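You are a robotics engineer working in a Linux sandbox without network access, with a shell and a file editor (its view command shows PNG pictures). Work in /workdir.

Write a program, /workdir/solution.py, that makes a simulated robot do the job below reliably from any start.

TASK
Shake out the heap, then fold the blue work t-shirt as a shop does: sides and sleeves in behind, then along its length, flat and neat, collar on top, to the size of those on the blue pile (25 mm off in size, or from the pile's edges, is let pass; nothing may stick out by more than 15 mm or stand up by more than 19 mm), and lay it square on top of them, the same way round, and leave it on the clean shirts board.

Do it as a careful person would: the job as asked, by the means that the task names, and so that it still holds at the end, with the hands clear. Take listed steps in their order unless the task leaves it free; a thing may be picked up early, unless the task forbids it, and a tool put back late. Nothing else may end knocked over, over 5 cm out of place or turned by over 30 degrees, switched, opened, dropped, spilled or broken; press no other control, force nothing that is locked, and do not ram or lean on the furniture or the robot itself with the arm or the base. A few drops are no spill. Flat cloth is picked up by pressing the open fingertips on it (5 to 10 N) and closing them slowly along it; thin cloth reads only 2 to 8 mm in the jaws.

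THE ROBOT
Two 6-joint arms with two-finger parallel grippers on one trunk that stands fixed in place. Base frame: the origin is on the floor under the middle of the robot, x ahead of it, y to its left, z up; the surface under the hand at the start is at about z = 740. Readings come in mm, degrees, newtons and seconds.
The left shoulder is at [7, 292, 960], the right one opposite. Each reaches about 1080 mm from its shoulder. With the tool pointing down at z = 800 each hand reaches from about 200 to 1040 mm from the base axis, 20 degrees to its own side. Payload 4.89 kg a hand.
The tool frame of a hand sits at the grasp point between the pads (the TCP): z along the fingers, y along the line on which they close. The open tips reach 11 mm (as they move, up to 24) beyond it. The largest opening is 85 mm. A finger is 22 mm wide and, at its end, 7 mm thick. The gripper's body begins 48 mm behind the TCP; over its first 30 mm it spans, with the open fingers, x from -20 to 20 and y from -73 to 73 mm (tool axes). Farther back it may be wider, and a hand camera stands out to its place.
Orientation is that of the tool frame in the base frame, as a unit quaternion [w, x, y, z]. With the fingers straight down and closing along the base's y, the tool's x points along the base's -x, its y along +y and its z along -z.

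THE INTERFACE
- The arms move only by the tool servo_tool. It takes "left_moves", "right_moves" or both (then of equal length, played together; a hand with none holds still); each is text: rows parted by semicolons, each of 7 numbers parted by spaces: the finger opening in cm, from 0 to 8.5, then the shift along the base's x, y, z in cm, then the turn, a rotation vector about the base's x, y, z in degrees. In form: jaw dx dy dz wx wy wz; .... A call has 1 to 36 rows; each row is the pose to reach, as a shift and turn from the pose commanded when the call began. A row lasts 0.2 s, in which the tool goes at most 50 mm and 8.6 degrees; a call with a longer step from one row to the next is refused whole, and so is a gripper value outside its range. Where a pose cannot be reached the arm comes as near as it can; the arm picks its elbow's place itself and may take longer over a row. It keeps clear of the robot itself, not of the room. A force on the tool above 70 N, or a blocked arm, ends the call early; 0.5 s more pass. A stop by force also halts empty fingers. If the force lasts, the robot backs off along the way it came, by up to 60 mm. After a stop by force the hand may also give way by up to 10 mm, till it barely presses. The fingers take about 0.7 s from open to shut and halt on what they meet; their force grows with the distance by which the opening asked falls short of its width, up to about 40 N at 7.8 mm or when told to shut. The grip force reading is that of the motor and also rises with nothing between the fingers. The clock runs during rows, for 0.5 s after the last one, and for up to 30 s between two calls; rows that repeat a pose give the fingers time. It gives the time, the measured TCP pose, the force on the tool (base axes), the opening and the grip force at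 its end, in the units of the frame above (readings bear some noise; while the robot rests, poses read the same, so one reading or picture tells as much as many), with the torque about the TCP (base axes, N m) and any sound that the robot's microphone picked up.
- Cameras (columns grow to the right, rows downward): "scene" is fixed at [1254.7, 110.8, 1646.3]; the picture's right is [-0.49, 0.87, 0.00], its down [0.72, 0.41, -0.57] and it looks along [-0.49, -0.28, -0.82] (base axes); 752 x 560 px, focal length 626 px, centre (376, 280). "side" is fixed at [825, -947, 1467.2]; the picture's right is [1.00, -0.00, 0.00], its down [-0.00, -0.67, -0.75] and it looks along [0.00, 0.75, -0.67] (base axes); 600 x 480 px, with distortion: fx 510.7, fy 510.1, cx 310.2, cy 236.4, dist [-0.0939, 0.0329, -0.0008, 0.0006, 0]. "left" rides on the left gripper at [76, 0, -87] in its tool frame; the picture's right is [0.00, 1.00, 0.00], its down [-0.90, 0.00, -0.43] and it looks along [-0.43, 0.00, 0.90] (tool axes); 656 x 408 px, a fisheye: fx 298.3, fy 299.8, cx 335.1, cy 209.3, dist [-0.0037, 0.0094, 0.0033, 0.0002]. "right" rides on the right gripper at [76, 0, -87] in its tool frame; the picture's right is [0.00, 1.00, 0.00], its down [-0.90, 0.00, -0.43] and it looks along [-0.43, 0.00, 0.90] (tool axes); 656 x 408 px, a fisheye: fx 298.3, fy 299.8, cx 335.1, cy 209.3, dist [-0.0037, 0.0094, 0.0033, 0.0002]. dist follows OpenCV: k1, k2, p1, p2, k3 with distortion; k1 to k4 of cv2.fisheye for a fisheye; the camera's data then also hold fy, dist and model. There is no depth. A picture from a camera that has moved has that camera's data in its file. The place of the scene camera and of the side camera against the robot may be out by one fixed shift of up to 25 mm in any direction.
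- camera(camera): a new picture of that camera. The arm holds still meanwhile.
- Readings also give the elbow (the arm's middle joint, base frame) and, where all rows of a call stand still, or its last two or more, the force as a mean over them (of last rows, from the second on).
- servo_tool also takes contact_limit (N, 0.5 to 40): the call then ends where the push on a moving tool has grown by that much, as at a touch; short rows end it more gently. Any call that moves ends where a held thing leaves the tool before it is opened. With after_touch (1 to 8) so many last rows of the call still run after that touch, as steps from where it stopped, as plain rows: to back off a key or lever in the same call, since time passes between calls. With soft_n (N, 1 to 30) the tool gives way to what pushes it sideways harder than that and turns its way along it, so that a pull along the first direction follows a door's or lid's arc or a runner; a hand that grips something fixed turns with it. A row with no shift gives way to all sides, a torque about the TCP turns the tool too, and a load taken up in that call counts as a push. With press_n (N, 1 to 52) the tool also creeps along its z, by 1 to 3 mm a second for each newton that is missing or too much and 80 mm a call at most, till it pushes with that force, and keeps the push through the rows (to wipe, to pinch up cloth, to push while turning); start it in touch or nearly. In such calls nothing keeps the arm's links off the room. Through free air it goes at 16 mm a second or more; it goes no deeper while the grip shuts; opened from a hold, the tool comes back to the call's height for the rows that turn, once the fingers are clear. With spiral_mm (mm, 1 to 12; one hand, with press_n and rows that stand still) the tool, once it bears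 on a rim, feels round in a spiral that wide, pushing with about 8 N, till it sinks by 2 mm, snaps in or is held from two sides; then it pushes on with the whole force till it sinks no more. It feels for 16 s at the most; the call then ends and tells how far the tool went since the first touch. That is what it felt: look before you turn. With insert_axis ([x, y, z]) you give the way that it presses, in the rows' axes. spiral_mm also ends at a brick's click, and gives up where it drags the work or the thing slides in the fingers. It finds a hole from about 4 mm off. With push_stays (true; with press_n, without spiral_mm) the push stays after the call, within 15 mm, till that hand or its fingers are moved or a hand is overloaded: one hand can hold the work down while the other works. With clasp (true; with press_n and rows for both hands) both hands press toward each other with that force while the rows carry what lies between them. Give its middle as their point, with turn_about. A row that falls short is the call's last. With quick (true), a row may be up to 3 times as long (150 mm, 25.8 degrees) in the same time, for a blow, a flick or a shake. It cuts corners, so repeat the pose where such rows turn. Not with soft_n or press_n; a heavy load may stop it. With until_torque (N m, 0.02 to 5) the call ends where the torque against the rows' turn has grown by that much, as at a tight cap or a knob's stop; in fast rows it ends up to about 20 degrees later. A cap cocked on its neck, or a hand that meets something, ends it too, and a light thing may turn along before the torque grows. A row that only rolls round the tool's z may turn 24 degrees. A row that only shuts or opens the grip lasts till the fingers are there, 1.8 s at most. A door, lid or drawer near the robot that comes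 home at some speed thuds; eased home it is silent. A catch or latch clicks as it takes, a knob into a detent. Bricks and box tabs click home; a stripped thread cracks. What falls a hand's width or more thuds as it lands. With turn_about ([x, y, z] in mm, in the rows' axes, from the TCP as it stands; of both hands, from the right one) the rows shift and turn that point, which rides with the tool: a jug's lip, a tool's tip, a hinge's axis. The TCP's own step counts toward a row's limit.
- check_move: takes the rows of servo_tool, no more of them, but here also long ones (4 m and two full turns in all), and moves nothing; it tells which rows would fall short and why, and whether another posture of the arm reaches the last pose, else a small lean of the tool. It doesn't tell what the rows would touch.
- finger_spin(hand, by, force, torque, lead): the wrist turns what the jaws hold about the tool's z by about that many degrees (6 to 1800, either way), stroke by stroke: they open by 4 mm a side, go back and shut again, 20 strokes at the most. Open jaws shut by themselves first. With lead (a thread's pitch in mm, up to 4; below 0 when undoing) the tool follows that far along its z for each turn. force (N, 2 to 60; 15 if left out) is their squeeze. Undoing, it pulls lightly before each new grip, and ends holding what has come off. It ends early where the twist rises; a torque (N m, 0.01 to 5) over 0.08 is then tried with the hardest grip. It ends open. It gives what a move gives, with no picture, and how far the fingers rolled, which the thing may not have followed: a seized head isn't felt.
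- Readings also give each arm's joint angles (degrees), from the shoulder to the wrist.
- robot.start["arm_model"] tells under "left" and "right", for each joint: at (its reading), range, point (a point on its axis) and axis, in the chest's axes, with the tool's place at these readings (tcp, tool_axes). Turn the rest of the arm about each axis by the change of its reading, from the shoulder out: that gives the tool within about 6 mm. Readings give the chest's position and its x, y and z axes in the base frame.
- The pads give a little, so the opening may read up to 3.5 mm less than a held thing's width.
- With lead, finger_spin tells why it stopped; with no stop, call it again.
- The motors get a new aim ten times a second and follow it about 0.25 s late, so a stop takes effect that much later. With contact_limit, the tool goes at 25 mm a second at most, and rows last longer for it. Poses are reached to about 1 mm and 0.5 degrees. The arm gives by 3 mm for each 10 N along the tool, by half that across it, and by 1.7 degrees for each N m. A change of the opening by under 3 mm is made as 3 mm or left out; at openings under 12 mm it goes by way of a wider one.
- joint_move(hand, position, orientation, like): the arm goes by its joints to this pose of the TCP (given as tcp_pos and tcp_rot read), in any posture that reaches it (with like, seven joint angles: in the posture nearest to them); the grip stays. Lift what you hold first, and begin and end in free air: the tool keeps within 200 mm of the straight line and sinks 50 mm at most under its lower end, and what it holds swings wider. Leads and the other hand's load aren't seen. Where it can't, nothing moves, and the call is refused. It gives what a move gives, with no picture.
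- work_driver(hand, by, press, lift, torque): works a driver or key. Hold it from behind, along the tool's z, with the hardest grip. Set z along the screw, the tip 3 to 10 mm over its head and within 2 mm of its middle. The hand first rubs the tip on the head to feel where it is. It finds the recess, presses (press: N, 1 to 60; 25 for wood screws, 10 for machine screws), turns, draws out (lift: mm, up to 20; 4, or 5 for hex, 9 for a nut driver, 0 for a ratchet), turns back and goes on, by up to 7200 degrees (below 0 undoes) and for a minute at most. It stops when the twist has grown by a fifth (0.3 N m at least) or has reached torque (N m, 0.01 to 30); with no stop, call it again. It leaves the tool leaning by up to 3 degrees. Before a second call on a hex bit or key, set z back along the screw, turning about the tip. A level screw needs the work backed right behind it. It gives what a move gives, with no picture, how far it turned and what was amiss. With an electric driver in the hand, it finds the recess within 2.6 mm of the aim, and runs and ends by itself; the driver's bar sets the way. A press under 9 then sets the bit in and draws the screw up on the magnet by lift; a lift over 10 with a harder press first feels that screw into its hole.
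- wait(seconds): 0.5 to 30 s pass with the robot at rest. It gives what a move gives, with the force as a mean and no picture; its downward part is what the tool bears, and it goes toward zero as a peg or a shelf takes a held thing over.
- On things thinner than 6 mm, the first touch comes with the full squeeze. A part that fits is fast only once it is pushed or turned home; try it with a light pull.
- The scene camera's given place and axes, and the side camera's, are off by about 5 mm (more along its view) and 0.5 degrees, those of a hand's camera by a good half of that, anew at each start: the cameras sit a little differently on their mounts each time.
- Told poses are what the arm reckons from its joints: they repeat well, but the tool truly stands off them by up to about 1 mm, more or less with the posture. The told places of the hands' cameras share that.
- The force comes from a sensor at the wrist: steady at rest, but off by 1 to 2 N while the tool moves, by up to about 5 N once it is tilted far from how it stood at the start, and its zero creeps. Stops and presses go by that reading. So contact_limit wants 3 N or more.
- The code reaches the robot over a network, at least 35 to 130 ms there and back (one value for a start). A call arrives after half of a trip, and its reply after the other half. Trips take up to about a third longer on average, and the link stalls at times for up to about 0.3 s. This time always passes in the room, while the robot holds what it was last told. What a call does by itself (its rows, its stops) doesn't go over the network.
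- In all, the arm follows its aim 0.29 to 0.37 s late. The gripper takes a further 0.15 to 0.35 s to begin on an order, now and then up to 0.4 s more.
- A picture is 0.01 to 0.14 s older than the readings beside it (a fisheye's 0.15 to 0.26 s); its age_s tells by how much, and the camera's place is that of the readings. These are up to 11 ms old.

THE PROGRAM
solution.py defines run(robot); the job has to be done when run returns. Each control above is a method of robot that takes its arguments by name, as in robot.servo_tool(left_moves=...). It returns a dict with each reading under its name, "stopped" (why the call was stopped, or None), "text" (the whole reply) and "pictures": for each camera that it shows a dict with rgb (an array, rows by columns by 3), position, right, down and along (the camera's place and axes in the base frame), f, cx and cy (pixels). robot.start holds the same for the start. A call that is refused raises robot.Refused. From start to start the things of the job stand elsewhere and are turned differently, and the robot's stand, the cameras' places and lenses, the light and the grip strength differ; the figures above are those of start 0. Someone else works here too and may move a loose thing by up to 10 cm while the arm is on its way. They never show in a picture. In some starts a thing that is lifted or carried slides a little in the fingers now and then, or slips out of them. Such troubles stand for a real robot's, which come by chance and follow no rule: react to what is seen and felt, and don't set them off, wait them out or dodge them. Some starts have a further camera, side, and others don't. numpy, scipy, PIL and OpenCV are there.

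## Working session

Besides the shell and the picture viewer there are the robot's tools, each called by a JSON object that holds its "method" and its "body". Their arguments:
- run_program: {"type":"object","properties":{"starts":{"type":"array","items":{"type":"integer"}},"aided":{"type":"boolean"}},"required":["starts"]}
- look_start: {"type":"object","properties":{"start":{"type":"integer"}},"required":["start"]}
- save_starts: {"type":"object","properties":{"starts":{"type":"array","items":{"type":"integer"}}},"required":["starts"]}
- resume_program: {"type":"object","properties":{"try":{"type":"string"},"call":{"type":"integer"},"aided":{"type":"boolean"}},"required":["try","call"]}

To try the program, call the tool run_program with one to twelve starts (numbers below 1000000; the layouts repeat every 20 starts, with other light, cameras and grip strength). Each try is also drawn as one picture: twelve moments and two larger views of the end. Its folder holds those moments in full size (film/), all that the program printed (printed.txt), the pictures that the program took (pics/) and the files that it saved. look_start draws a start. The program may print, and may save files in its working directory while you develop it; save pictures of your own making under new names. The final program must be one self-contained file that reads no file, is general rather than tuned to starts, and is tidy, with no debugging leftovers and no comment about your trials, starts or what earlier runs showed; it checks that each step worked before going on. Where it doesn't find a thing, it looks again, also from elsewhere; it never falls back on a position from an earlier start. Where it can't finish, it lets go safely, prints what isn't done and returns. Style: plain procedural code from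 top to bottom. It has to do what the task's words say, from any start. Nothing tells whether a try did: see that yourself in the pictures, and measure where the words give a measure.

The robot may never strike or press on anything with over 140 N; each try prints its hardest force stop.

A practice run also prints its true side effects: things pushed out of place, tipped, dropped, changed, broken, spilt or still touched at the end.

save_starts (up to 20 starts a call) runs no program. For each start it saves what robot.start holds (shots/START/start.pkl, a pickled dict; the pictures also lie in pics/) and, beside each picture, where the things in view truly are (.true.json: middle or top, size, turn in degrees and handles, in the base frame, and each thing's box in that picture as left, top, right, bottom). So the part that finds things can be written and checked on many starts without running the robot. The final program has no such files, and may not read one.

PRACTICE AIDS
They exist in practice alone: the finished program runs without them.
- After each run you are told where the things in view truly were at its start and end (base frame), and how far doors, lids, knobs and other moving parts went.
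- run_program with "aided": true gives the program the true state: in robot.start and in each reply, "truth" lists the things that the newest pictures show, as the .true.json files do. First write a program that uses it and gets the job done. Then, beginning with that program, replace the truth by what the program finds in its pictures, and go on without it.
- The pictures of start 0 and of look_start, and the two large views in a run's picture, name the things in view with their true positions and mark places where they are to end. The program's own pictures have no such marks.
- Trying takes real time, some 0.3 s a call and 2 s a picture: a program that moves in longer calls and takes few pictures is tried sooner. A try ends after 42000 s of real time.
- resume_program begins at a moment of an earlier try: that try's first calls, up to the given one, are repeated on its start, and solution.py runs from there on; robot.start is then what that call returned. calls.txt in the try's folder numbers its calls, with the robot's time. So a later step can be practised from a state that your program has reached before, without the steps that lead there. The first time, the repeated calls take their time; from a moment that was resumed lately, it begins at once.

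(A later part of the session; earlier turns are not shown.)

```bash
cd /workdir; sed -n 780,1103p dev/prog.py; cat dev/dbg.py; cat dev/mk.sh; cat dev/x9.py
```

```text
        pinch(left=shoulder)
        if not front or VAR.get("upend"):
            upend()
        lay_down(580)
        let_go(*HANDS)
    elif corner and S.turns < 7:
        hem = np.maximum(corner.seen + 20 * (corner.hem + corner.side), (S.edge + 22, -np.inf))
        pinch(left=shoulder, right=(hem, 90))
        lay_down(np.clip(np.linalg.norm(hem - shoulder[0]) + 14, 585, 630))
        let_go(*HANDS)
    else:
        S.turns = 0
        lay_down(min(shake_out(patch) - 25, 700))
        let_go("left")
    return None


# ---------------------------------------------------------------- the board

def pile_pose():
    return vec(*S.pile.middle, S.pile.yaw)


def beside_board(hand, pose, ends, back, height, lean):
    """A waypoint with the shut fingers beside a long side of the board, or one of its `ends`,
    `back` short of the middle; `pose` is the pile's place and heading."""
    yaw = pose[2] - 90 * ends
    ahead, out = heading(yaw), SIDE[hand] * left_of(heading(yaw))
    place = pose[:2] + 8 * heading(pose[2]) - back * ahead + (BOARD[ends] / 2 + 27) * out
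    return spot(*place, height + 0.08 * lean, yaw - 90 * SIDE[hand], lean * (0.5 * ahead - 0.87 * out) - 8 * out)


def plan_shift(goal, ends):
    """As much of the board's way as one clasp allows: its end, where to clasp, and the leans."""
    now = pile_pose()
    for most in (23, 30):
        for share in (1, 0.85, 0.7, 0.55, 0.4, 0.25):
            poses = np.linspace(now, now + share * (goal - now), 5)
            room = [(beside_board(hand, pose, ends, 0, 0, 0)[0] - S.edge - 28) / heading(pose[2] - 90 * ends)[0]
                    for pose in poses for hand in HANDS]
            back = min(BOARD[1 - ends] / 2 - 45, *room)
            leans = [[needed_lean(hand, changed(beside_board(hand, pose, ends, back, 40, 0), -16 * SIDE[hand] * Y),
                                  heading(pose[2] - 90 * ends - 60 * SIDE[hand]), most)
                      for pose in poses] for hand in HANDS]
            if back > -100 and None not in leans[0] + leans[1]:
                return poses[-1], back, dict(zip(HANDS, map(max, leans)))
    raise Setback("the board is out of reach")


def shift_board(goal, ends, gap):
    """Clasp the board between both hands and slide it towards this pose, pile and all. The fingers
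    come down with this further gap; returns whether they got past the shirts."""
    goal, back, lean = plan_shift(goal, ends)
    now = pile_pose()
    note("shift", now.round(), goal.round(), ends, round(back), lean)  # DBG

    def beside(hand, height):
        out = SIDE[hand] * left_of(heading(now[2] - 90 * ends))
        return changed(beside_board(hand, now, ends, back, height, lean[hand]), np.r_[gap * out, 0])

    move(70, **{hand: [beside(hand, height) for height in (170, S.top + 12)] for hand in HANDS})
    send({hand: [(0, *(beside(hand, 2.7) - here(hand))[:3] * share, 0, 0, 0) for share in (0.5, 1)]
          for hand in HANDS}, contact_limit=8)
    clear = max(here(hand)[2] for hand in HANDS) < 8.5
    if clear:
        send({hand: [(0,) * 7] * (10 + gap // 3) for hand in HANDS}, press_n=13, clasp=True)
        way = np.r_[(goal - now)[:2], 0, 0, 0, (goal - now)[2]]
        count = int(np.clip(np.hypot(np.linalg.norm(way[:2]) / 16, way[5] / 3.5), 8, 30))
        shares = (1 - np.cos(np.linspace(0, np.pi, count + 1)[1:])) / 2
        pivot = np.r_[now[:2] - measured("right")[0][:2], 0]
        send({hand: [(0, *share * way) for share in shares] for hand in HANDS}, turn_about=pivot.tolist())
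        S.pile.middle, S.pile.yaw = goal[:2], goal[2]
    out = np.r_[left_of(heading(S.pile.yaw - 90 * ends)), 0]
    move(**{hand: [changed(here(hand), (off + gap) * SIDE[hand] * out + up * Z)
                   for off, up in ((8, 1), (10, 25), (22, 170))] for hand in HANDS})
    return clear


def nudge_board(distance):
    """Push the board from its fold end alone, so that no finger is in the way at the other."""
    ahead = np.r_[heading(S.pile.yaw), 0]
    way = beside_board("right", pile_pose(), 1, 0, 2.7, 0)
    move(70, right=[changed(way, up * Z) for up in (170, S.top + 12)])
    move(20, right=[way, changed(way, 16 * ahead), changed(way, (16 + distance) * ahead)])
    move(right=[changed(way, (distance + 4) * ahead + up * Z) for up in (1, 25, 170)])
    look_at_pile()


def look_at_pile():
    S.pile = pile_from_above(over_pile(left=[over_table(400)]), S.rim)


def bring_board(goal, stacked):
    """Slide the board until the pile stands at this pose. It is clasped by its sides while it
    points away from the robot, and by its ends while it lies across. Once the shirt is stacked,
    the pile's outline no longer tells where the board is, and the hands' own way counts."""
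    change = vec(S.edge + 208, -236, 60)
    across, gap = goal[2] > change[2], 12 * stacked
    for _ in range(9):
        miss = pile_pose() - goal
        if np.linalg.norm(miss[:2]) < 13 and abs(miss[2]) < 3:
            return
        ends = S.pile.yaw > change[2] + (-5 if across else 1.5)
        if not shift_board(goal if ends == across else change, int(ends), gap):
            gap = min(gap + 15, 45)
        if not stacked:
            look_at_pile()
    raise Setback("the board did not slide into place")


# ---------------------------------------------------------------- folding

def take_fold_line(shoulder, hem):
    """Pinch the near fold line at both ends. At the hem front and back are loose: if the back
    stays on the table, it is pinched again from a wider opening. Returns that opening."""
    grips = {"left": shoulder}
    for opening in VAR.get("hem", (54, 68, 82)):
        pinch(**grips, right=(*hem, opening))
        low, grips = here("right"), {}
        move(rest=3, right=[changed(low, 70 * Z)])
        if opening > 80 or not lies_under("right", *hem):
            return opening
        move(right=[changed(low, 5 * Z)])
        let_go("right")


def fold_sides(shoulder, hem):
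    """Hang the shirt from one fold line, lay the far side down and fold back over it."""
    span = np.clip(np.linalg.norm(hem[0] - shoulder[0]) + 3, 620, 632)
    note("g span", round(np.linalg.norm(hem[0] - shoulder[0]) + 3))  # DBG
    taken = {"left": 0, "right": (take_fold_line(shoulder, hem) - PINCH) / 2}
    up, out = heading(LANE_YAW), heading(LANE_YAW - 90)
    collar = vec(S.edge + 172, FOLD_Y) + S.size[0] * up
    hang, lay = {}, {}
    for hand, down, width, spare in (("left", 54, S.size[1], 8), ("right", 54 + span, S.size[1] - TAPER, 0)):
        edge = collar - down * up - width / 2 * out
        points = [(far, height + spare - taken[hand], 0) for far, height in (
            (2 * width - 430, 300), (2 * width - 500, 530), (2 * width - 500, 504),
            (width + 33, width - 17), (width - 60, width - 60))]
        points += [(32 + taken[hand], 36, 35), (14 + taken[hand], 16, 45)]
        ways = [spot(*edge + far * out, height, LANE_YAW - 90 - 90 * SIDE[hand], lean * out)
                for far, height, lean in points]
        ways[0][1] = (ways[0][1] + here(hand)[1]) / 2
        hang[hand], lay[hand] = [changed(here(hand), (80 - here(hand)[2]) * Z)] + ways[:2], ways[2:]
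    move(48, rest=5, **hang)
    check_hold(*HANDS)
    peek("scene", "side")  # DBG
    move(35, **lay)
    check_hold(*HANDS)
    let_go(*HANDS, opening=24)


def measure_strip():
    """Check the shirt with its sides folded in. Returns the grips for the fold across it and
    the pose that the pile needs to have at its hem."""
    patch, _ = see_shirt(60, left=FOLD_Y + 230, right=FOLD_Y - 160)
    collar = find_collar(patch)
    middle, axis = collar.middle, collar.axis
    if collar.error > 5 or axis[1] > -0.9:
        raise Setback("the collar does not lie flat")
    length, width = S.size
    points = GRID[patch] - middle
    levels = np.arange(55, SHIRT_LENGTH - 40, 15)
    for _ in range(3):
        side = near_side(axis)
        down, across = points @ axis, points @ side
        slices = [across[np.abs(down - level) < 4] for level in levels]
        if not all(map(len, slices)):
            raise Setback("the shirt has come out short")
        near, far = vec(*map(np.max, slices)) + CELL / 2, vec(*map(np.min, slices)) - CELL / 2
        drift, offset = np.polyfit(levels, (near + far) / 2, 1)
        axis = unit(axis + drift * side)
    note("strip near", near.round().astype(int).tolist(), "far", far.round().astype(int).tolist(), "length", round(down.max()), "axis", round(azimuth(axis), 1))  # DBG
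    if np.abs(near - far - width + TAPER * levels / SHIRT_LENGTH).max() > 26:
        raise Setback("the sides are not folded in evenly")
    centre = middle + offset * side
    chest = centre + 0.58 * length * axis
    pictures = close_views("left", chest - 0.08 * length * axis, azimuth(-axis), 20)
    heights = relief(pictures, chest, azimuth(axis), (0.85 * length, width - 45), np.arange(-6.0, 70, 2))[1]
    note("strip heights", np.percentile(heights, [10, 50, 99]))  # DBG
    if np.ptp(np.percentile(heights, (10, 99))) > 23:
        raise Setback("the sides do not lie flat behind")
    fold, inset = middle + length * axis, VAR.get("inset", 22)
    grips = {"left": fold + (np.interp(length, levels, far) + inset) * side,
             "right": fold + (np.interp(length, levels, near) - 27) * side}
    grips["right"][0] = max(grips["right"][0], S.edge + 26)
    place = centre + (down.max() + 46 + length / 2) * axis
    return SimpleNamespace(grips=grips, centre=centre + length * axis, axis=axis,
                           pile=vec(min(place[0], S.edge + 115), place[1], azimuth(-axis)))


def fold_onto_pile(strip):
    """Pinch the shirt's edges at the fold and draw it along: the hem end rolls under the chest,
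    and both slide onto the pile."""
    az = azimuth(-strip.axis) - 90
    pinch(left=(strip.grips["left"], az, VAR.get("open", PINCH), -8), right=(strip.grips["right"], az + 19, VAR.get("open", PINCH), 20))
    end = S.pile.middle - (S.size[0] / 2 - VAR.get("short", 8)) * heading(S.pile.yaw) + VAR.get("shift", 6) * left_of(heading(S.pile.yaw))
    way = np.linalg.norm(end - strip.centre)
    high = VAR.get("h", 100)
    paths = {hand: [] for hand in HANDS}
    for gone, height, toe, dodge in ((10, 40, 1, 3), (90, high, 1, 22), (300, high, 0.7, 15),
                                     (460, max(S.top + 70, high * VAR.get("h3", 0)), 0.3, 15),
                                     (way - 50, S.top + 50, 0, 14), (way, S.top + 26, 0, 14)):
        share = gone / way
        angle = share * (S.pile.yaw - 90 - az + VAR.get("steer", -1))
        for hand, twist, lean in (("left", 0, -8 * toe * heading(az)),
                                  ("right", 19, 10 * toe * heading(az) - dodge * strip.axis)):
            arm = turn(0, 0, angle)[:2, :2] @ (strip.grips[hand] - strip.centre)
            place = strip.centre + share * (end - strip.centre) + arm
            paths[hand].append(spot(*place, height, az + twist + angle, lean))
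    move(35, **paths)
    check_hold(*HANDS)
    peek("scene", "side")  # DBG
    let_go(*HANDS, opening=30)
    move(60, left=[changed(here("left"), 90 * Z), over_table(400)], right=[changed(here("right"), 90 * Z)])


def pat(place, level):
    """Press the shirt down at this place, gently."""
    move(70, right=[spot(*place, level + up, S.pile.yaw - 90, jaw=VAR.get("patjaw", 30)) for up in (90, 18)])
    send({"right": [(S.jaw["right"], 0, 0, -down, 0, 0, 0) for down in (20, 42)]}, contact_limit=7)
    move(right=[changed(here("right"), 70 * Z)])


def check_stack():
    """Pat down what stands up, and measure the shirt against the pile under it."""
    pile, ahead = S.pile, heading(S.pile.yaw)
    for pats in range(VAR.get("pats", 2), -1, -1):
        points, heights = relief(close_views("right", pile.middle, pile.yaw, S.top + 20), pile.middle - 25 * ahead,
                                 pile.yaw, (S.size[0] - 66, S.size[1] - 16), S.rim + np.arange(0.0, 90, 2))
        level, peak = np.percentile(heights, (50, 99.5))
        note("stack heights", np.percentile(heights, [10, 50, 90, 99, 99.5, 99.9]), "rim", S.rim)  # DBG
        peek("scene")  # DBG
        if peak - level < VAR.get("flat", 12) or not pats:
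            break
        high = points[heights >= peak]
        pat(high[np.linalg.norm(high - np.median(high, axis=0), axis=1).argmin()], level - S.rim + S.top - 16)
    stack = pile_from_above(over_pile(), level - 8)
    beyond = np.abs((stack.rim - pile.middle) @ np.c_[ahead, left_of(ahead)]).max(axis=0) - vec(*S.size) / 2
    note("beyond", beyond.round(), "print", None if stack.print is None or pile.print is None else ((stack.print - pile.print) @ np.c_[ahead, left_of(ahead)]).round())  # DBG
    if level < S.rim + 17 or stack.print is None or (stack.print - pile.middle) @ ahead > 0:
        raise Setback("the shirt does not lie on the pile with its front up")
    if peak - level > 21 or VAR.pop("redo", 0):
        raise Setback("the shirt does not lie flat")
    if beyond.max() > 28:
        raise Setback("the shirt does not lie square on the pile")


# ---------------------------------------------------------------- the job

def put_down():
    """Lower what the hands still hold onto the table, let go and take them out of the way."""
    holding = [hand for hand in HANDS if holds(hand)]
    for hand in [hand for hand in HANDS if hand not in holding] + holding[1:]:
        let_go(hand, opening=85, back=70)
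        way = changed(here(hand), (0, 120 * SIDE[hand], max(200 - here(hand)[2], 0)))
        move(60, **{hand: [way, over_table(60 + 500 * SIDE[hand])]})
    for hand in holding[:1]:
        way = changed(here(hand), max(420 - here(hand)[2], 0) * Z)
        move(60, **{hand: [way] + [spot(S.edge + x, 230, height, -45 * SIDE[hand])
                                   for x, height in ((130, max(way[2], 600)), (250, 330), (220, 120))]})
        let_go(hand, opening=85, back=70)
        move(60, **{hand: [over_table(60 + 300 * SIDE[hand])]})


def fold_lengthwise():
    """Go on until the shirt lies front upward with its sides folded in behind."""
    while S.last["t"] < PATIENCE:
        try:
            grips = spread_further()
            if grips:
                S.turns = 0
                fold_sides(*grips)
                return measure_strip()
        except Setback as setback:
            print(f"Another try: {setback}.")
            note("SETBACK", setback)  # DBG
            put_down()
    raise Setback("the shirt did not come to lie flat with its sides folded in")


def stack_shirt(strip):
    """Fold the shirt onto the pile. If that goes wrong and there is time, take it off again."""
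    try:
        fold_onto_pile(strip)
        check_stack()
        return True
    except Setback as setback:
        if S.last["t"] > PATIENCE - 120:
            raise
        print(f"Another try: {setback}.")
        note("SETBACK", setback)  # DBG
    if here("right")[1] < S.pile.middle[1] + 100 and not any(map(holds, HANDS)):
        pinch(right=(S.pile.middle - 60 * heading(S.pile.yaw), S.pile.yaw - 90, PINCH, 0, S.top + 20))
    put_down()
    return False


def run(robot):
    S.robot, S.last = robot, robot.start
    S.jaw, S.edge, S.turns = {hand: 85.0 for hand in HANDS}, 590.0, 0
    begin(robot)  # DBG
    try:
        measure_pile(survey())
        done = False
        while not done:
            strip = fold_lengthwise()
            VAR['real'] = VAR.get('real', 1e9) + 1500  # DBG
            look_at_pile()
            home = pile_pose()
            try:
                bring_board(strip.pile, False)
                nudge_board(24)
                done = stack_shirt(strip)
            finally:
                if any(map(holds, HANDS)):
                    put_down()
                bring_board(home, True)
        look_at_pile()  # DBG
        print("The shirt lies folded on the pile.")
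    except Setback as setback:
        print(f"Not done: {setback}.")
        note("NOT DONE", setback)  # DBG
        put_down()

# ---- development helpers
import time, traceback, os
IDS={0: (556, 70, 587), 1: (554, 85, 508), 2: (601, 135, 620), 3: (548, 121, 538), 4: (550, 106, 518), 5: (589, 113, 600), 6: (553, 97, 572), 7: (550, 106, 518), 8: (538, 156, 585), 9: (650, 181, 572), 10: (592, 139, 568), 11: (549, 111, 548), 12: (605, 155, 549), 13: (556, 73, 569), 14: (549, 115, 664), 15: (541, 148, 538), 16: (540, 153, 517), 17: (557, 63, 504), 18: (576, 174, 699), 19: (554, 86, 647)}
VAR={}; D=SimpleNamespace(n=0,im=None,k=0,file=None,limit=1e9,tr=None)
class Enough(BaseException): pass
def begin(robot):
    D.t0=time.time(); D.file=open('log.txt','w'); D.cpu=time.process_time()
    name=os.path.basename(os.getcwd()); D.start=int(name.split('start')[1]) if 'start' in name else 0
    VAR.update(variant(D.start)); note(name,VAR,time.strftime('%H:%M:%S'))
def note(*a): print('     ',*a,file=D.file,flush=True)
def log(tag='',cam=None):
    import inspect
    D.n+=1; r={**S.last,**(cam or {})}; who='>'.join(f.function for f in inspect.stack(0)[2:5][::-1] if f.function not in('run','work','<listcomp>','<module>','send'))
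    extra=[l for l in r['text'].split('\n') if not l.startswith(('t:','left_','right_','chest','left joints','right joints','truth'))] if 'photo' not in str(tag) else []
    if cam: print(f"{D.n:3d} {tag}",file=D.file,flush=True)
    else: print(f"{D.n:3d} [{time.time()-D.t0:5.0f}s t={r['t']:.1f}] {who} {tag or ''}", *(f"{h[0]}:{np.round(here(h)[:6]).astype(int).tolist()} F{np.round(r[h+'_wrist_force'],1).tolist()} w{r[h+'_width']} g{r[h+'_finger_force']:.0f}".replace(', ',',') for h in HANDS),*extra,file=D.file,flush=True)
    t=r.get('truth') or []; t=t['things'] if isinstance(t,dict) else t
    for x in t:
        if 'own_corners' in x and 'photo' in str(tag): note('   T',str(np.array(x['own_corners']+[x['neck']]).astype(int).tolist()).replace(', ',','),x['lies_open'],x['top_z'])
    if r['t']>VAR.get('limit',1e9) or time.time()-D.t0>VAR.get('real',1e9): raise Enough()
def peek(*cams):
    for c in cams:
        if c in S.robot.start['pictures'] or c!='side':
            try: log('photo '+c,S.robot.camera(camera=c))
            except S.robot.Refused: pass
def show(tone,patch):
    D.k+=1; D.name=f'map{D.k:02d}_{D.n:03d}.png'; D.im=np.ascontiguousarray(np.clip(tone[...,::-1]*160,0,255).astype(np.uint8))
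    cv2.drawContours(D.im,cv2.findContours(np.uint8(patch),cv2.RETR_EXTERNAL,cv2.CHAIN_APPROX_NONE)[0],-1,(0,255,255),1); mark()
def glance(tone,found):
    D.k+=1; im=np.ascontiguousarray(np.clip(tone[...,::-1]**.6*220,0,255).astype(np.uint8))
    for f in found: cv2.drawContours(im,cv2.findContours(np.uint8(f),cv2.RETR_EXTERNAL,cv2.CHAIN_APPROX_NONE)[0],-1,(0,255,255),1)
    D.side=im[::-1,::-1]; cv2.imwrite(f'tip{D.k:02d}_{D.n:03d}.png',D.side)
def chart(H):
    D.k+=1; m=np.nanmedian(H); im=cv2.applyColorMap(np.uint8(np.clip((np.nan_to_num(H)-m+20)/45,0,1)*255),cv2.COLORMAP_TURBO); im[np.isnan(H)]=0
    cv2.imwrite(f'high{D.k:02d}_{D.n:03d}.png',im[::-1,::-1])
def mark(*pts,size=3):
    if D.im is None: return
    for p in pts: cv2.circle(D.im,tuple(int(round(v)) for v in ((p-CORNER)/CELL)[::-1]),size,(0,0,255),-1)
    cv2.imwrite(D.name,D.im[::-1,::-1])
def study(p,hand):
    if not VAR.get('study',1): return
    o=OTHER[hand]; move(75,**{o:[over_table(450*SIDE[o])],hand:[changed(here(hand),(0,0,max(0,200-here(hand)[2])))]}); peek('scene','side')
    for dx,dy in ((-70,0),(50,0),(-10,120),(-10,-120))[:VAR.get('views',4)]:
        move(75,rest=2,**{hand:[spot(min(p[0]+dx,900),p[1]+dy-40*SIDE[hand]*0,250,-90*SIDE[hand],jaw=85)]}); peek(hand)
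def extra():
    if not VAR.get('pat'): return
    a=heading(S.pile.yaw); o=left_of(a)
    for u,v in ((-130,118),(-130,-118),(0,-118),(0,118)):
        p=S.pile.middle+u*a+v*o
        move(70,right=[spot(*p,S.top+up,S.pile.yaw-90,jaw=60) for up in (75,35)])
        send({'right':[(60,0,0,-d,0,0,0) for d in (20,42)]},contact_limit=6); move(right=[changed(here('right'),60*Z)]); peek('right')
    study(S.pile.middle,'right')
def variant(k): return {}
work=run
def run(robot):
    try: work(robot)
    except Enough: note('time limit')
    except Exception: note(traceback.format_exc()); print(traceback.format_exc()[-300:])
    note('end',time.strftime('%H:%M:%S'),'cpu',round(time.process_time()-D.cpu,1))
#!/bin/sh
# mk.sh [extra.py]: development build of solution.py
cd /workdir; cat dev/prog.py dev/dbg.py $1 > solution.py
def variant(k):
    return dict(real=2.9*3600,wide=70,**{
     220:dict(stages=1,pat=1), 222:dict(inset=8,steer=-5), 223:dict(inset=25,open=50,force=12,pat=1), 224:dict(h=75,taper=50,stages=1),
     230:dict(h=200,h3=.8,stages=1), 231:dict(taper=10,open=50), 232:dict(force=12,steer=0,pat=1),
     221:dict(), 225:dict(bite=16,inset=8,taper=50), 226:dict(bite=16,az=-55,h=75), 228:dict(az=40,inset=25), 229:dict(az=-55,open=26,inset=10)}[k])
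```

```bash
cd /workdir; ls -la sim; cat sim/world.py; cat sim/whole.py; cat sim/part.py
```

```text
total 304
drwxr-xr-x 2 agent agent  4096 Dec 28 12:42 .
drwxr-xr-x 9 agent agent  4096 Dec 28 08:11 ..
-rw-r--r-- 1 agent agent   192 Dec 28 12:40 cfg.py
-rw-r--r-- 1 agent agent 10784 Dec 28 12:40 cloth.py
-rw-r--r-- 1 agent agent  3177 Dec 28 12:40 fin.py
-rw-r--r-- 1 agent agent 14128 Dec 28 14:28 heap1_0.npy
-rw-r--r-- 1 agent agent 14128 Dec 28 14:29 heap1_1.npy
-rw-r--r-- 1 agent agent 13376 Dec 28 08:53 heap1_2.npy
-rw-r--r-- 1 agent agent 13376 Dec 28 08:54 heap1_3.npy
-rw-r--r-- 1 agent agent  7532 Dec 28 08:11 jit.py
-rw-r--r-- 1 agent agent  1804 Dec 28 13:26 part.py
-rw-r--r-- 1 agent agent 14128 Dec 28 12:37 strip1_0.1.npy
-rw-r--r-- 1 agent agent 14128 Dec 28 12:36 strip1_0.3.npy
-rw-r--r-- 1 agent agent 14128 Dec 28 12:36 strip1_0.8.npy
-rw-r--r-- 1 agent agent 26848 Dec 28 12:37 strip2_0.3.npy
-rw-r--r-- 1 agent agent 14128 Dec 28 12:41 strip_a.npy
-rw-r--r-- 1 agent agent 14128 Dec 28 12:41 strip_b.npy
-rw-r--r-- 1 agent agent 25968 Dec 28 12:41 strip_c.npy
-rw-r--r-- 1 agent agent 14128 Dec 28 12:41 strip_d.npy
-rw-r--r-- 1 agent agent 26848 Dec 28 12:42 strip_e.npy
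-rw-r--r-- 1 agent agent  1216 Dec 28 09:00 whole.py
-rw-r--r-- 1 agent agent 10090 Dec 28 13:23 world.py
-rw-r--r-- 1 agent agent  1488 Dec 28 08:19 x.py
"""stand-in robot with my cloth model and a plain renderer"""
import sys; sys.path[:0]=['/workdir/sim','/workdir/dev']
from cloth import *; from mock import *; from geo import project
import json
TEX=np.zeros((700,800),np.uint8); cv2.putText(TEX,'CHAIR REPAIRS',(310,305),0,.8,255,3); cv2.polylines(TEX,[np.array([[425,150],[420,215],[375,215],[400,215],[400,255],[370,268],[400,255],[430,268]])],0,255,9)
RIB=np.zeros((700,800),np.uint8); cv2.ellipse(RIB,(400,0),(78,72),0,0,180,255,3); cv2.ellipse(RIB,(400,0),(98,92),0,0,180,255,2)
SEAM=np.zeros((700,800),np.uint8)
for g in(1,-1): cv2.line(SEAM,(400+g*208,65),(400+g*237,272),255,2)
def rays(p):
    h,w=p['rgb'].shape[:2]; u,v=np.meshgrid((np.arange(w)-p['cx'])/p['f'],(np.arange(h)-p['cy'])/p.get('fy',p['f']))
    if p.get('model')=='fisheye':
        r=np.hypot(u,v)+1e-9; t=r.copy(); k=p['dist']
        for _ in range(4): q=t*t; t=r/(1+q*(k[0]+q*(k[1]+q*(k[2]+q*k[3]))))
        u,v,z=u/r*np.sin(t),v/r*np.sin(t),np.cos(t)
    else: z=np.ones_like(u)
    d=u[...,None]*p['right']+v[...,None]*p['down']+z[...,None]*p['along']; return d/np.linalg.norm(d,axis=2,keepdims=True)
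def view(eye,at,w=480,h=400,f=520,up=(0,0,1)):
    a=np.subtract(at,eye)*1.; a/=np.linalg.norm(a); r=np.cross(a,up); r/=np.linalg.norm(r)
    return dict(rgb=np.zeros((h,w,3)),position=np.array(eye,float),along=a,right=r,down=np.cross(a,r),f=f,cx=w/2,cy=h/2)
PILE=np.array([(-186,-143),(153,-143),(186,-78),(173,0),(186,78),(153,143),(-186,143)],np.float32)
class World(Mock):
    def __init__(s,k,**kw):
        s.c=Cloth(**kw); s.c.flat((900,0),90); s.grip={h:[] for h in SIDE}; s.F={h:np.zeros(3) for h in SIDE}; s.film=[]; s.every=0; s.still=0; s.all_layers=True
        th=[t for f in('scene','side') for t in(json.load(open(f'/workdir/shots/{k}/pics/000_{f}.true.json'))['things'] if f in pickle.load(open(f'/workdir/shots/{k}/start.pkl','rb'))['pictures'] else [])]
        b=[t for t in th if 'board' in t['name']][0]; s.board=[*b['top'][:2],(b['yaw']+180)%180-90]
        super().__init__(k); s.q={h:s.p[h].copy() for h in SIDE}; s.Q=copy.deepcopy(s.R); s.ww=dict(s.w); s.hist=[]; s.tf=0
    def truth(s):
        c=s.c; P=c.x[:,:3]
        return [dict(name='blue work t-shirt',centre=P.mean(0).tolist(),top_z=int(P[:,2].max()),lies_open=0,neck=c.at(0,13).tolist(),own_corners=[c.at(*p).tolist() for p in[(237,688),(-237,688),(-347,160),(347,160)]])]
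    def width(s,h): return max(s.ww[h],3.) if s.grip[h] else s.ww[h]
    def reply(s,*a,**k):
        r=super().reply(*a,**k)
        for h in SIDE: r[h+'_wrist_force']=list(s.F[h]); r[h+'_finger_force']=38. if s.w[h]<1 else 0.
        return r
    def take(s,h,press=True):
        P,R,w=s.q[h],s.Q[h],s.ww[h]; out=[]; tip=P+R[:,2]*(24.2-57+np.sqrt(57**2-(w/2-5)**2)); floor=740
        a=np.radians(s.board[2]); d=tip[:2]-s.board[:2]
        if abs(d@(np.cos(a),np.sin(a)))<186 and abs(d@(-np.sin(a),np.cos(a)))<143: floor=788
        if press and tip[2]<floor+22:
            for e in(8,-8):
                for f in(0,.8,-.8):
                    o=tip+R[:,1]*f*w/2+R[:,0]*e; o[2]=floor+45; hits=s.c.ray(o,np.array([0,0,-1.]),0,46)[:getattr(s,'catch',9)]
                    for j,(t,i,b) in enumerate(hits):
                        up=s.c.h*(len(hits)-j-.5); out.append([i,b,None,np.array([e,np.sign(f)*(up+3),20-(w*.36+up if f==0 else 0)]),5000 if f==0 else 60])
        else:
            for e in(8,-8):
                for z in(18,0):
                    hits=s.c.ray(P+R[:,0]*e+R[:,2]*z,R[:,1],-w/2,w/2)
                    for j,(t,i,b) in enumerate(hits): out.append([i,b,None,np.array([e,(j-(len(hits)-1)/2)*s.c.h,z]),5000])
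        for g in out: g[2]=R.T@(np.array(g[1])@s.c.x[s.c.T[g[0]],:3]-P)
        if getattr(s,'tell',0): print('take',h,press,sorted({tuple(np.round(np.array(g[1])@s.c.uv[s.c.T[g[0]]],-1).astype(int).tolist()) for g in out}))
        s.grip[h]=out; s.w0=getattr(s,'w0',{}); s.w0[h]=w
    def step(s,dt,kw):
        c=s.c; n=round(dt/.003); x,y,a=s.board; c.boxes=c.boxes[:2]+[((x,y,729),a,(198,153,20),.5),((x-8*np.cos(np.radians(a)),y-8*np.sin(np.radians(a)),748),a,(190,147,40),c.mu)]
        p0,R0,_=s.prev; rv={h:Rot.from_matrix(s.R[h]@R0[h].T).as_rotvec() for h in SIDE}; F={h:0 for h in SIDE}
        for i0 in range(0,n,5):
            m=min(5,n-i0); u=(i0+m)/n; Gi=[];Gw=[];A=[];B=[];own=[]
            def spots(h):
                f=min(1,s.ww[h]/s.w0[h]); f=np.array([f,f,1-np.sqrt(1-f*f)]); return np.array([s.q[h]+s.Q[h]@(g[2]*f+g[3]*(1-f)) for g in s.grip[h]])
            for h in SIDE:
                if s.w[h]<s.ww[h]-1 and not s.grip[h] and (s.w[h]<12 or kw.get('press_n')) and s.ww[h]>12: s.take(h,bool(kw.get('press_n')))
                if s.w[h]>12 and s.w[h]>s.ww[h] and s.grip[h] and s.ww[h]>8: s.grip[h]=[]; s.still=0
                if s.grip[h]: A+=list(spots(h))
                k=1-np.exp(-m*.003/.09); s.q[h]=s.q[h]+k*(p0[h]+u*(s.p[h]-p0[h])-s.q[h]); aim=cv2.Rodrigues(rv[h]*u)[0]@R0[h]
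                s.Q[h]=cv2.Rodrigues(cv2.Rodrigues(aim@s.Q[h].T)[0]*k)[0]@s.Q[h]; s.ww[h]+=np.clip(s.w[h]-s.ww[h],-(60 if s.grip[h] else 120)*m*.003,120*m*.003)
                if s.grip[h]: B+=list(spots(h)); Gi+=[c.T[g[0]] for g in s.grip[h]]; Gw+=[(*g[1],g[4]/c.m) for g in s.grip[h]]; own+=[h]*len(s.grip[h])
            Gv=(np.array(B)-A)/(m*.003) if A else np.zeros((0,3))
            if abs(Gv).max(initial=0)>1 or np.percentile(abs(c.v),99)>12: s.still=0
            s.still+=m*.003
            if s.still<.4:
                a=(i32(Gi).reshape(-1,3),v4(np.reshape(Gw,(-1,4))),v4(np.reshape(A,(-1,3))),v4(Gv))
                for _ in range(m): f=c.step(*a)
                for h in SIDE: s.F[h]=s.F[h]*.8+.2*f[[o==h for o in own]].sum(0) if own else np.zeros(3)
        if s.every and s.t-s.tf>=s.every-.01: s.tf=s.t; s.film.append((s.t,c.x.copy(),copy.deepcopy(s.q),copy.deepcopy(s.Q),list(s.board)))
    def draw(s,p,frame=None,tint=True):
        c=s.c; _,x,q,Q,board=frame or (0,c.x,s.q,s.Q,s.board); d=rays(p); o=p['position']; H,Wd=d.shape[:2]; im=np.zeros((H,Wd,3),np.float32); im[:]=(190,200,205); zb=np.full((H,Wd),1e5,np.float32)
        def plane(ax,v,col,inside=lambda P:True):
            t=(v-o[ax])/(d[...,ax]+1e-12); m=(t>0)&(t<zb)&inside(o+t[...,None]*d); im[m]=col; zb[m]=t[m]
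        plane(2,0,(32,38,62)); plane(0,1400,(195,210,220)); plane(2,740,(150,155,150),lambda P:(abs(P[...,0]-985)<400)&(abs(P[...,1])<760))
        a=np.radians(board[2]); M=np.array([[np.cos(a),-np.sin(a)],[np.sin(a),np.cos(a)]])
        plane(2,749,(215,170,110),lambda P:(abs((P[...,:2]-board[:2])@M)<(195,150)).all(-1))
        def pile(P):
            l=(P[...,:2]-board[:2])@M+(8,0); v=abs(l[...,1]); return (l[...,0]>-186)&(v<143)&(l[...,0]<np.interp(v,[0,78,143],[173,186,153]))
        for z in(755,766,777): plane(2,z,(25,45,80),pile)
        plane(2,788,(84,116,150),pile)
        uv,ok=project(p,x[:,:3]); P=v4(np.c_[uv,np.where(ok,np.linalg.norm(x[:,:3]-o,axis=1),0)]); N=np.zeros((c.n,3)); tn=np.cross(x[c.T[:,1],:3]-x[c.T[:,0],:3],x[c.T[:,2],:3]-x[c.T[:,0],:3])
        for k in range(3): np.add.at(N,c.T[:,k],tn)
        N/=np.linalg.norm(N,axis=1,keepdims=True)+1e-9; out=aligned((H*Wd,4)); idb=np.full(H*Wd,-1,np.int32); z0=zb.copy()
        raster(P,v4(np.c_[c.uv,abs(N@(.3,.35,.887))]),c.T,len(c.T),zb,out,idb,Wd,H); m=idb>=0; A=out[m]; front=idb[m]%2==0
        col=np.where(front[:,None]|(not tint),(84,116,150),(60,135,130)); ij=(np.clip(A[:,1],0,699).astype(int),np.clip(400-A[:,0],0,799).astype(int))
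        outer=front&(c.layer[idb[m]//2]==0); col[outer&(TEX[ij]>0)]=235; col[(outer&(RIB[ij]>0))|(SEAM[ij]>0)]=(45,75,115); im.reshape(-1,3)[m]=col*(.55+.5*A[:,2:3])*(1 if tint or p['along'][2]<-.3 else .6)
        if tint: u=out[:,:2].reshape(H,Wd,2); im[((cv2.dilate(u,np.ones((2,2)))-cv2.erode(u,np.ones((2,2)))).max(2)>22)&m.reshape(H,Wd)]*=.5
        im=np.clip(im,0,255).astype(np.uint8)
        for h in SIDE:
            for g in(1,-1):
                w=(s.ww[h] if frame is None else 4)/2+4; e,ok=project(p,[q[h]+Q[h]@(0,g*w,20),q[h]+Q[h]@(0,g*(w+8),-48)])
                if ok.all(): cv2.line(im,*[tuple(v) for v in e.astype(int).tolist()],(25,25,25),int(np.clip(12*p['f']/np.linalg.norm(q[h]-o),2,40)))
        return im
    def servo_tool(s,**kw):
        if not kw.get('turn_about'): return super().servo_tool(**kw)
        r=np.array([r.split() for r in kw['left_moves'].split(';')],float); piv=s.p['right']+kw['turn_about']; T={h:s.p[h]+24*s.R[h][:,2] for h in SIDE}; l=T['left']-T['right']; l[2]=0; half=161 if np.linalg.norm(l)<400 else 206; l/=np.linalg.norm(l)
        p0={h:s.p[h]-l*((T[h]-[*s.board[:2],0])@l-SIDE[h]*half) for h in SIDE}; print('clasp gaps',[round(float((s.p[h]-p0[h])@l*SIDE[h]),1) for h in SIDE]); out={}
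        for h in SIDE: out[h+'_moves']='; '.join(' '.join(map(str,(0,*(piv+10*q[1:4]+Rot.from_rotvec(q[4:],degrees=True).apply(p0[h]-piv)-s.p[h])/10,*q[4:]))) for q in r)
        on=np.median(s.c.x[:,2])>775; st=s.step; s.step=lambda *a:None; Mock.servo_tool(s,**out); del s.step; s.q=copy.deepcopy(s.p); s.Q=copy.deepcopy(s.R)
        M=Rot.from_rotvec(r[-1,4:],degrees=True); s.board=[*(piv+10*r[-1,1:4]+M.apply([*s.board[:2],piv[2]]-piv))[:2],s.board[2]+r[-1,6]]
        if on: s.c.x[:,:3]=piv+10*r[-1,1:4]+M.apply(s.c.x[:,:3]-piv)
        return s.reply()
    def camera(s,camera):
        s.n+=1; p=dict(s.start['pictures'][camera])
        if camera in SIDE:
            R=s.Q[camera]; p.update(position=s.q[camera]+R@(76,0,-87),right=R[:,1],down=R@(-.903,0,-.43),along=R@(-.43,0,.903))
        p['rgb']=cv2.GaussianBlur(s.draw(p,tint=False),(0,0),.8); return {k:v for k,v in s.reply(pics={camera:p}).items() if k in('pictures','text','stopped','truth')}
    def shots(s,frame=None,kinds='tf'):
        V={'t':view((850,200,2400),(850,200,740),f=760,w=520,h=340,up=(1,0,0)),'f':view((-1200,200,1500),(650,200,1100),f=760,w=520,h=340),'s':view((750,2300,1250),(750,200,1000),f=1000,w=520,h=340),'p':view((760,-245,2000),(760,-245,788),f=900,w=520,h=340,up=(0,1,0))}
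        return [s.draw(V[k],frame)[:,:,::-1].copy() for k in kinds]
def f_(p): return p['f']
"""whole.py layout heap [layers] [VAR dict]: run the development build in my stand-in"""
import sys,os,time; sys.path[:0]=['/workdir/sim','/workdir/dev']
from world import World; from mont import mont; import numpy as np, glob
k,hp=int(sys.argv[1]),int(sys.argv[2]); NL=int(sys.argv[3]) if len(sys.argv)>3 else 1; d=f'/tmp/w/{hp}_start{k}'; os.system(f'rm -rf {d}'); os.makedirs(d); os.chdir(d)
W=World(k,layers=NL); W.c.x[:]=np.load(f'/workdir/sim/heap{NL}_{hp}.npy')
G={}; exec(open('/workdir/dev/prog.py').read()+open('/workdir/dev/dbg.py').read(),G)
var=eval(sys.argv[4]) if len(sys.argv)>4 else {}; G['variant']=lambda k:{'limit':300,**var}
def peek(*c):
    import cv2; G['D'].k+=1; cv2.imwrite(f"map{G['D'].k:02d}_{G['D'].n:03d}.png",np.hstack([i[:308,108:412] for i in W.shots(kinds='fs')]))
G['peek']=peek; G['run'](W)
P=W.c.x[:,:3].astype(float); a=np.radians(W.board[2]); l=(P[:,:2]-W.board[:2])@np.array([[np.cos(a),-np.sin(a)],[np.sin(a),np.cos(a)]])+(8,0)
print('t',round(W.t),'board',np.round(W.board),'along',l[:,0].min().round(),l[:,0].max().round(),'across',l[:,1].min().round(),l[:,1].max().round(),'top',P[:,2].max().round())
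mont(sorted(glob.glob('map*.png'))[5:],f'/workdir/v/m{hp}.png',5,400)
"""part.py layout cfg VAR: from a flat shirt, with vision"""
import sys; sys.path.insert(0,'/workdir/sim'); from fin import *; from cfg import CFG; import glob
k=int(sys.argv[1]); tag=os.environ.get('TAG','p'); d=f'/tmp/w/{tag}_start{k}'; os.system(f'rm -rf {d}'); os.makedirs(d); os.chdir(d); t0=time.time()
W=World(k,**CFG[sys.argv[2]]); W.c.x[:,:2]+=(0,-20)
G={}; exec(open('/workdir/dev/prog.py').read()+open('/workdir/dev/dbg.py').read(),G); S=G['S']
var=eval(sys.argv[3]) if len(sys.argv)>3 else {}; G['variant']=lambda k:{'limit':300,'study':0,**var}; W.ims=[]
G['peek']=lambda *c:W.ims.append(np.hstack([W.draw(v)[:,:,::-1] for v in (view((725,150,2400),(725,150,740),f=760,w=560,h=240,up=(1,0,0)),view((-900,150,1100),(725,150,880),f=760,w=560,h=240))])) if 'scene' in c else 0
lay=G['lay_from_side']
def skip(*a): G['lay_from_side']=lay
def cheat(): W.c.flat((850,S.hem_y+670),-90,face=var.get('face',1)); W.still=0; W.wait(.5)
G['lay_from_side']=skip; G['shake_out']=cheat; ms=G['measure_strip']; fo=G['fold_onto_pile']
def ms2():
    print('strip top',W.c.x[:,2].max().round(),np.round(W.truth()[0]['own_corners']).astype(int).tolist()); np.save(f'/tmp/w/{tag}_strip.npy',W.c.x); G['peek']('scene'); return ms()
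def fo2(s):
    W.catch=var.get('catch',9); fo(s); W.wait(.6); a=np.radians(W.board[2]); score(W,G['SimpleNamespace'](pile=G['SimpleNamespace'](middle=np.array(W.board[:2])-8*np.array([np.cos(a),np.sin(a)]),yaw=W.board[2])),f'{tag} {var} {time.time()-t0:.0f}s'); cv2.imwrite(f'/tmp/w/{tag}_end.png',W.ims.pop())
nb=G['nudge_board']
def nb2(d):
    a=np.radians(W.board[2]); W.board[0]+=d*np.cos(a); W.board[1]+=d*np.sin(a); nb(d)
G['nudge_board']=nb2; G['measure_strip']=ms2; G['fold_onto_pile']=fo2
G['run'](W); print('t',round(W.t),'board',np.round(W.board)); save(W,tag,2,900)
```

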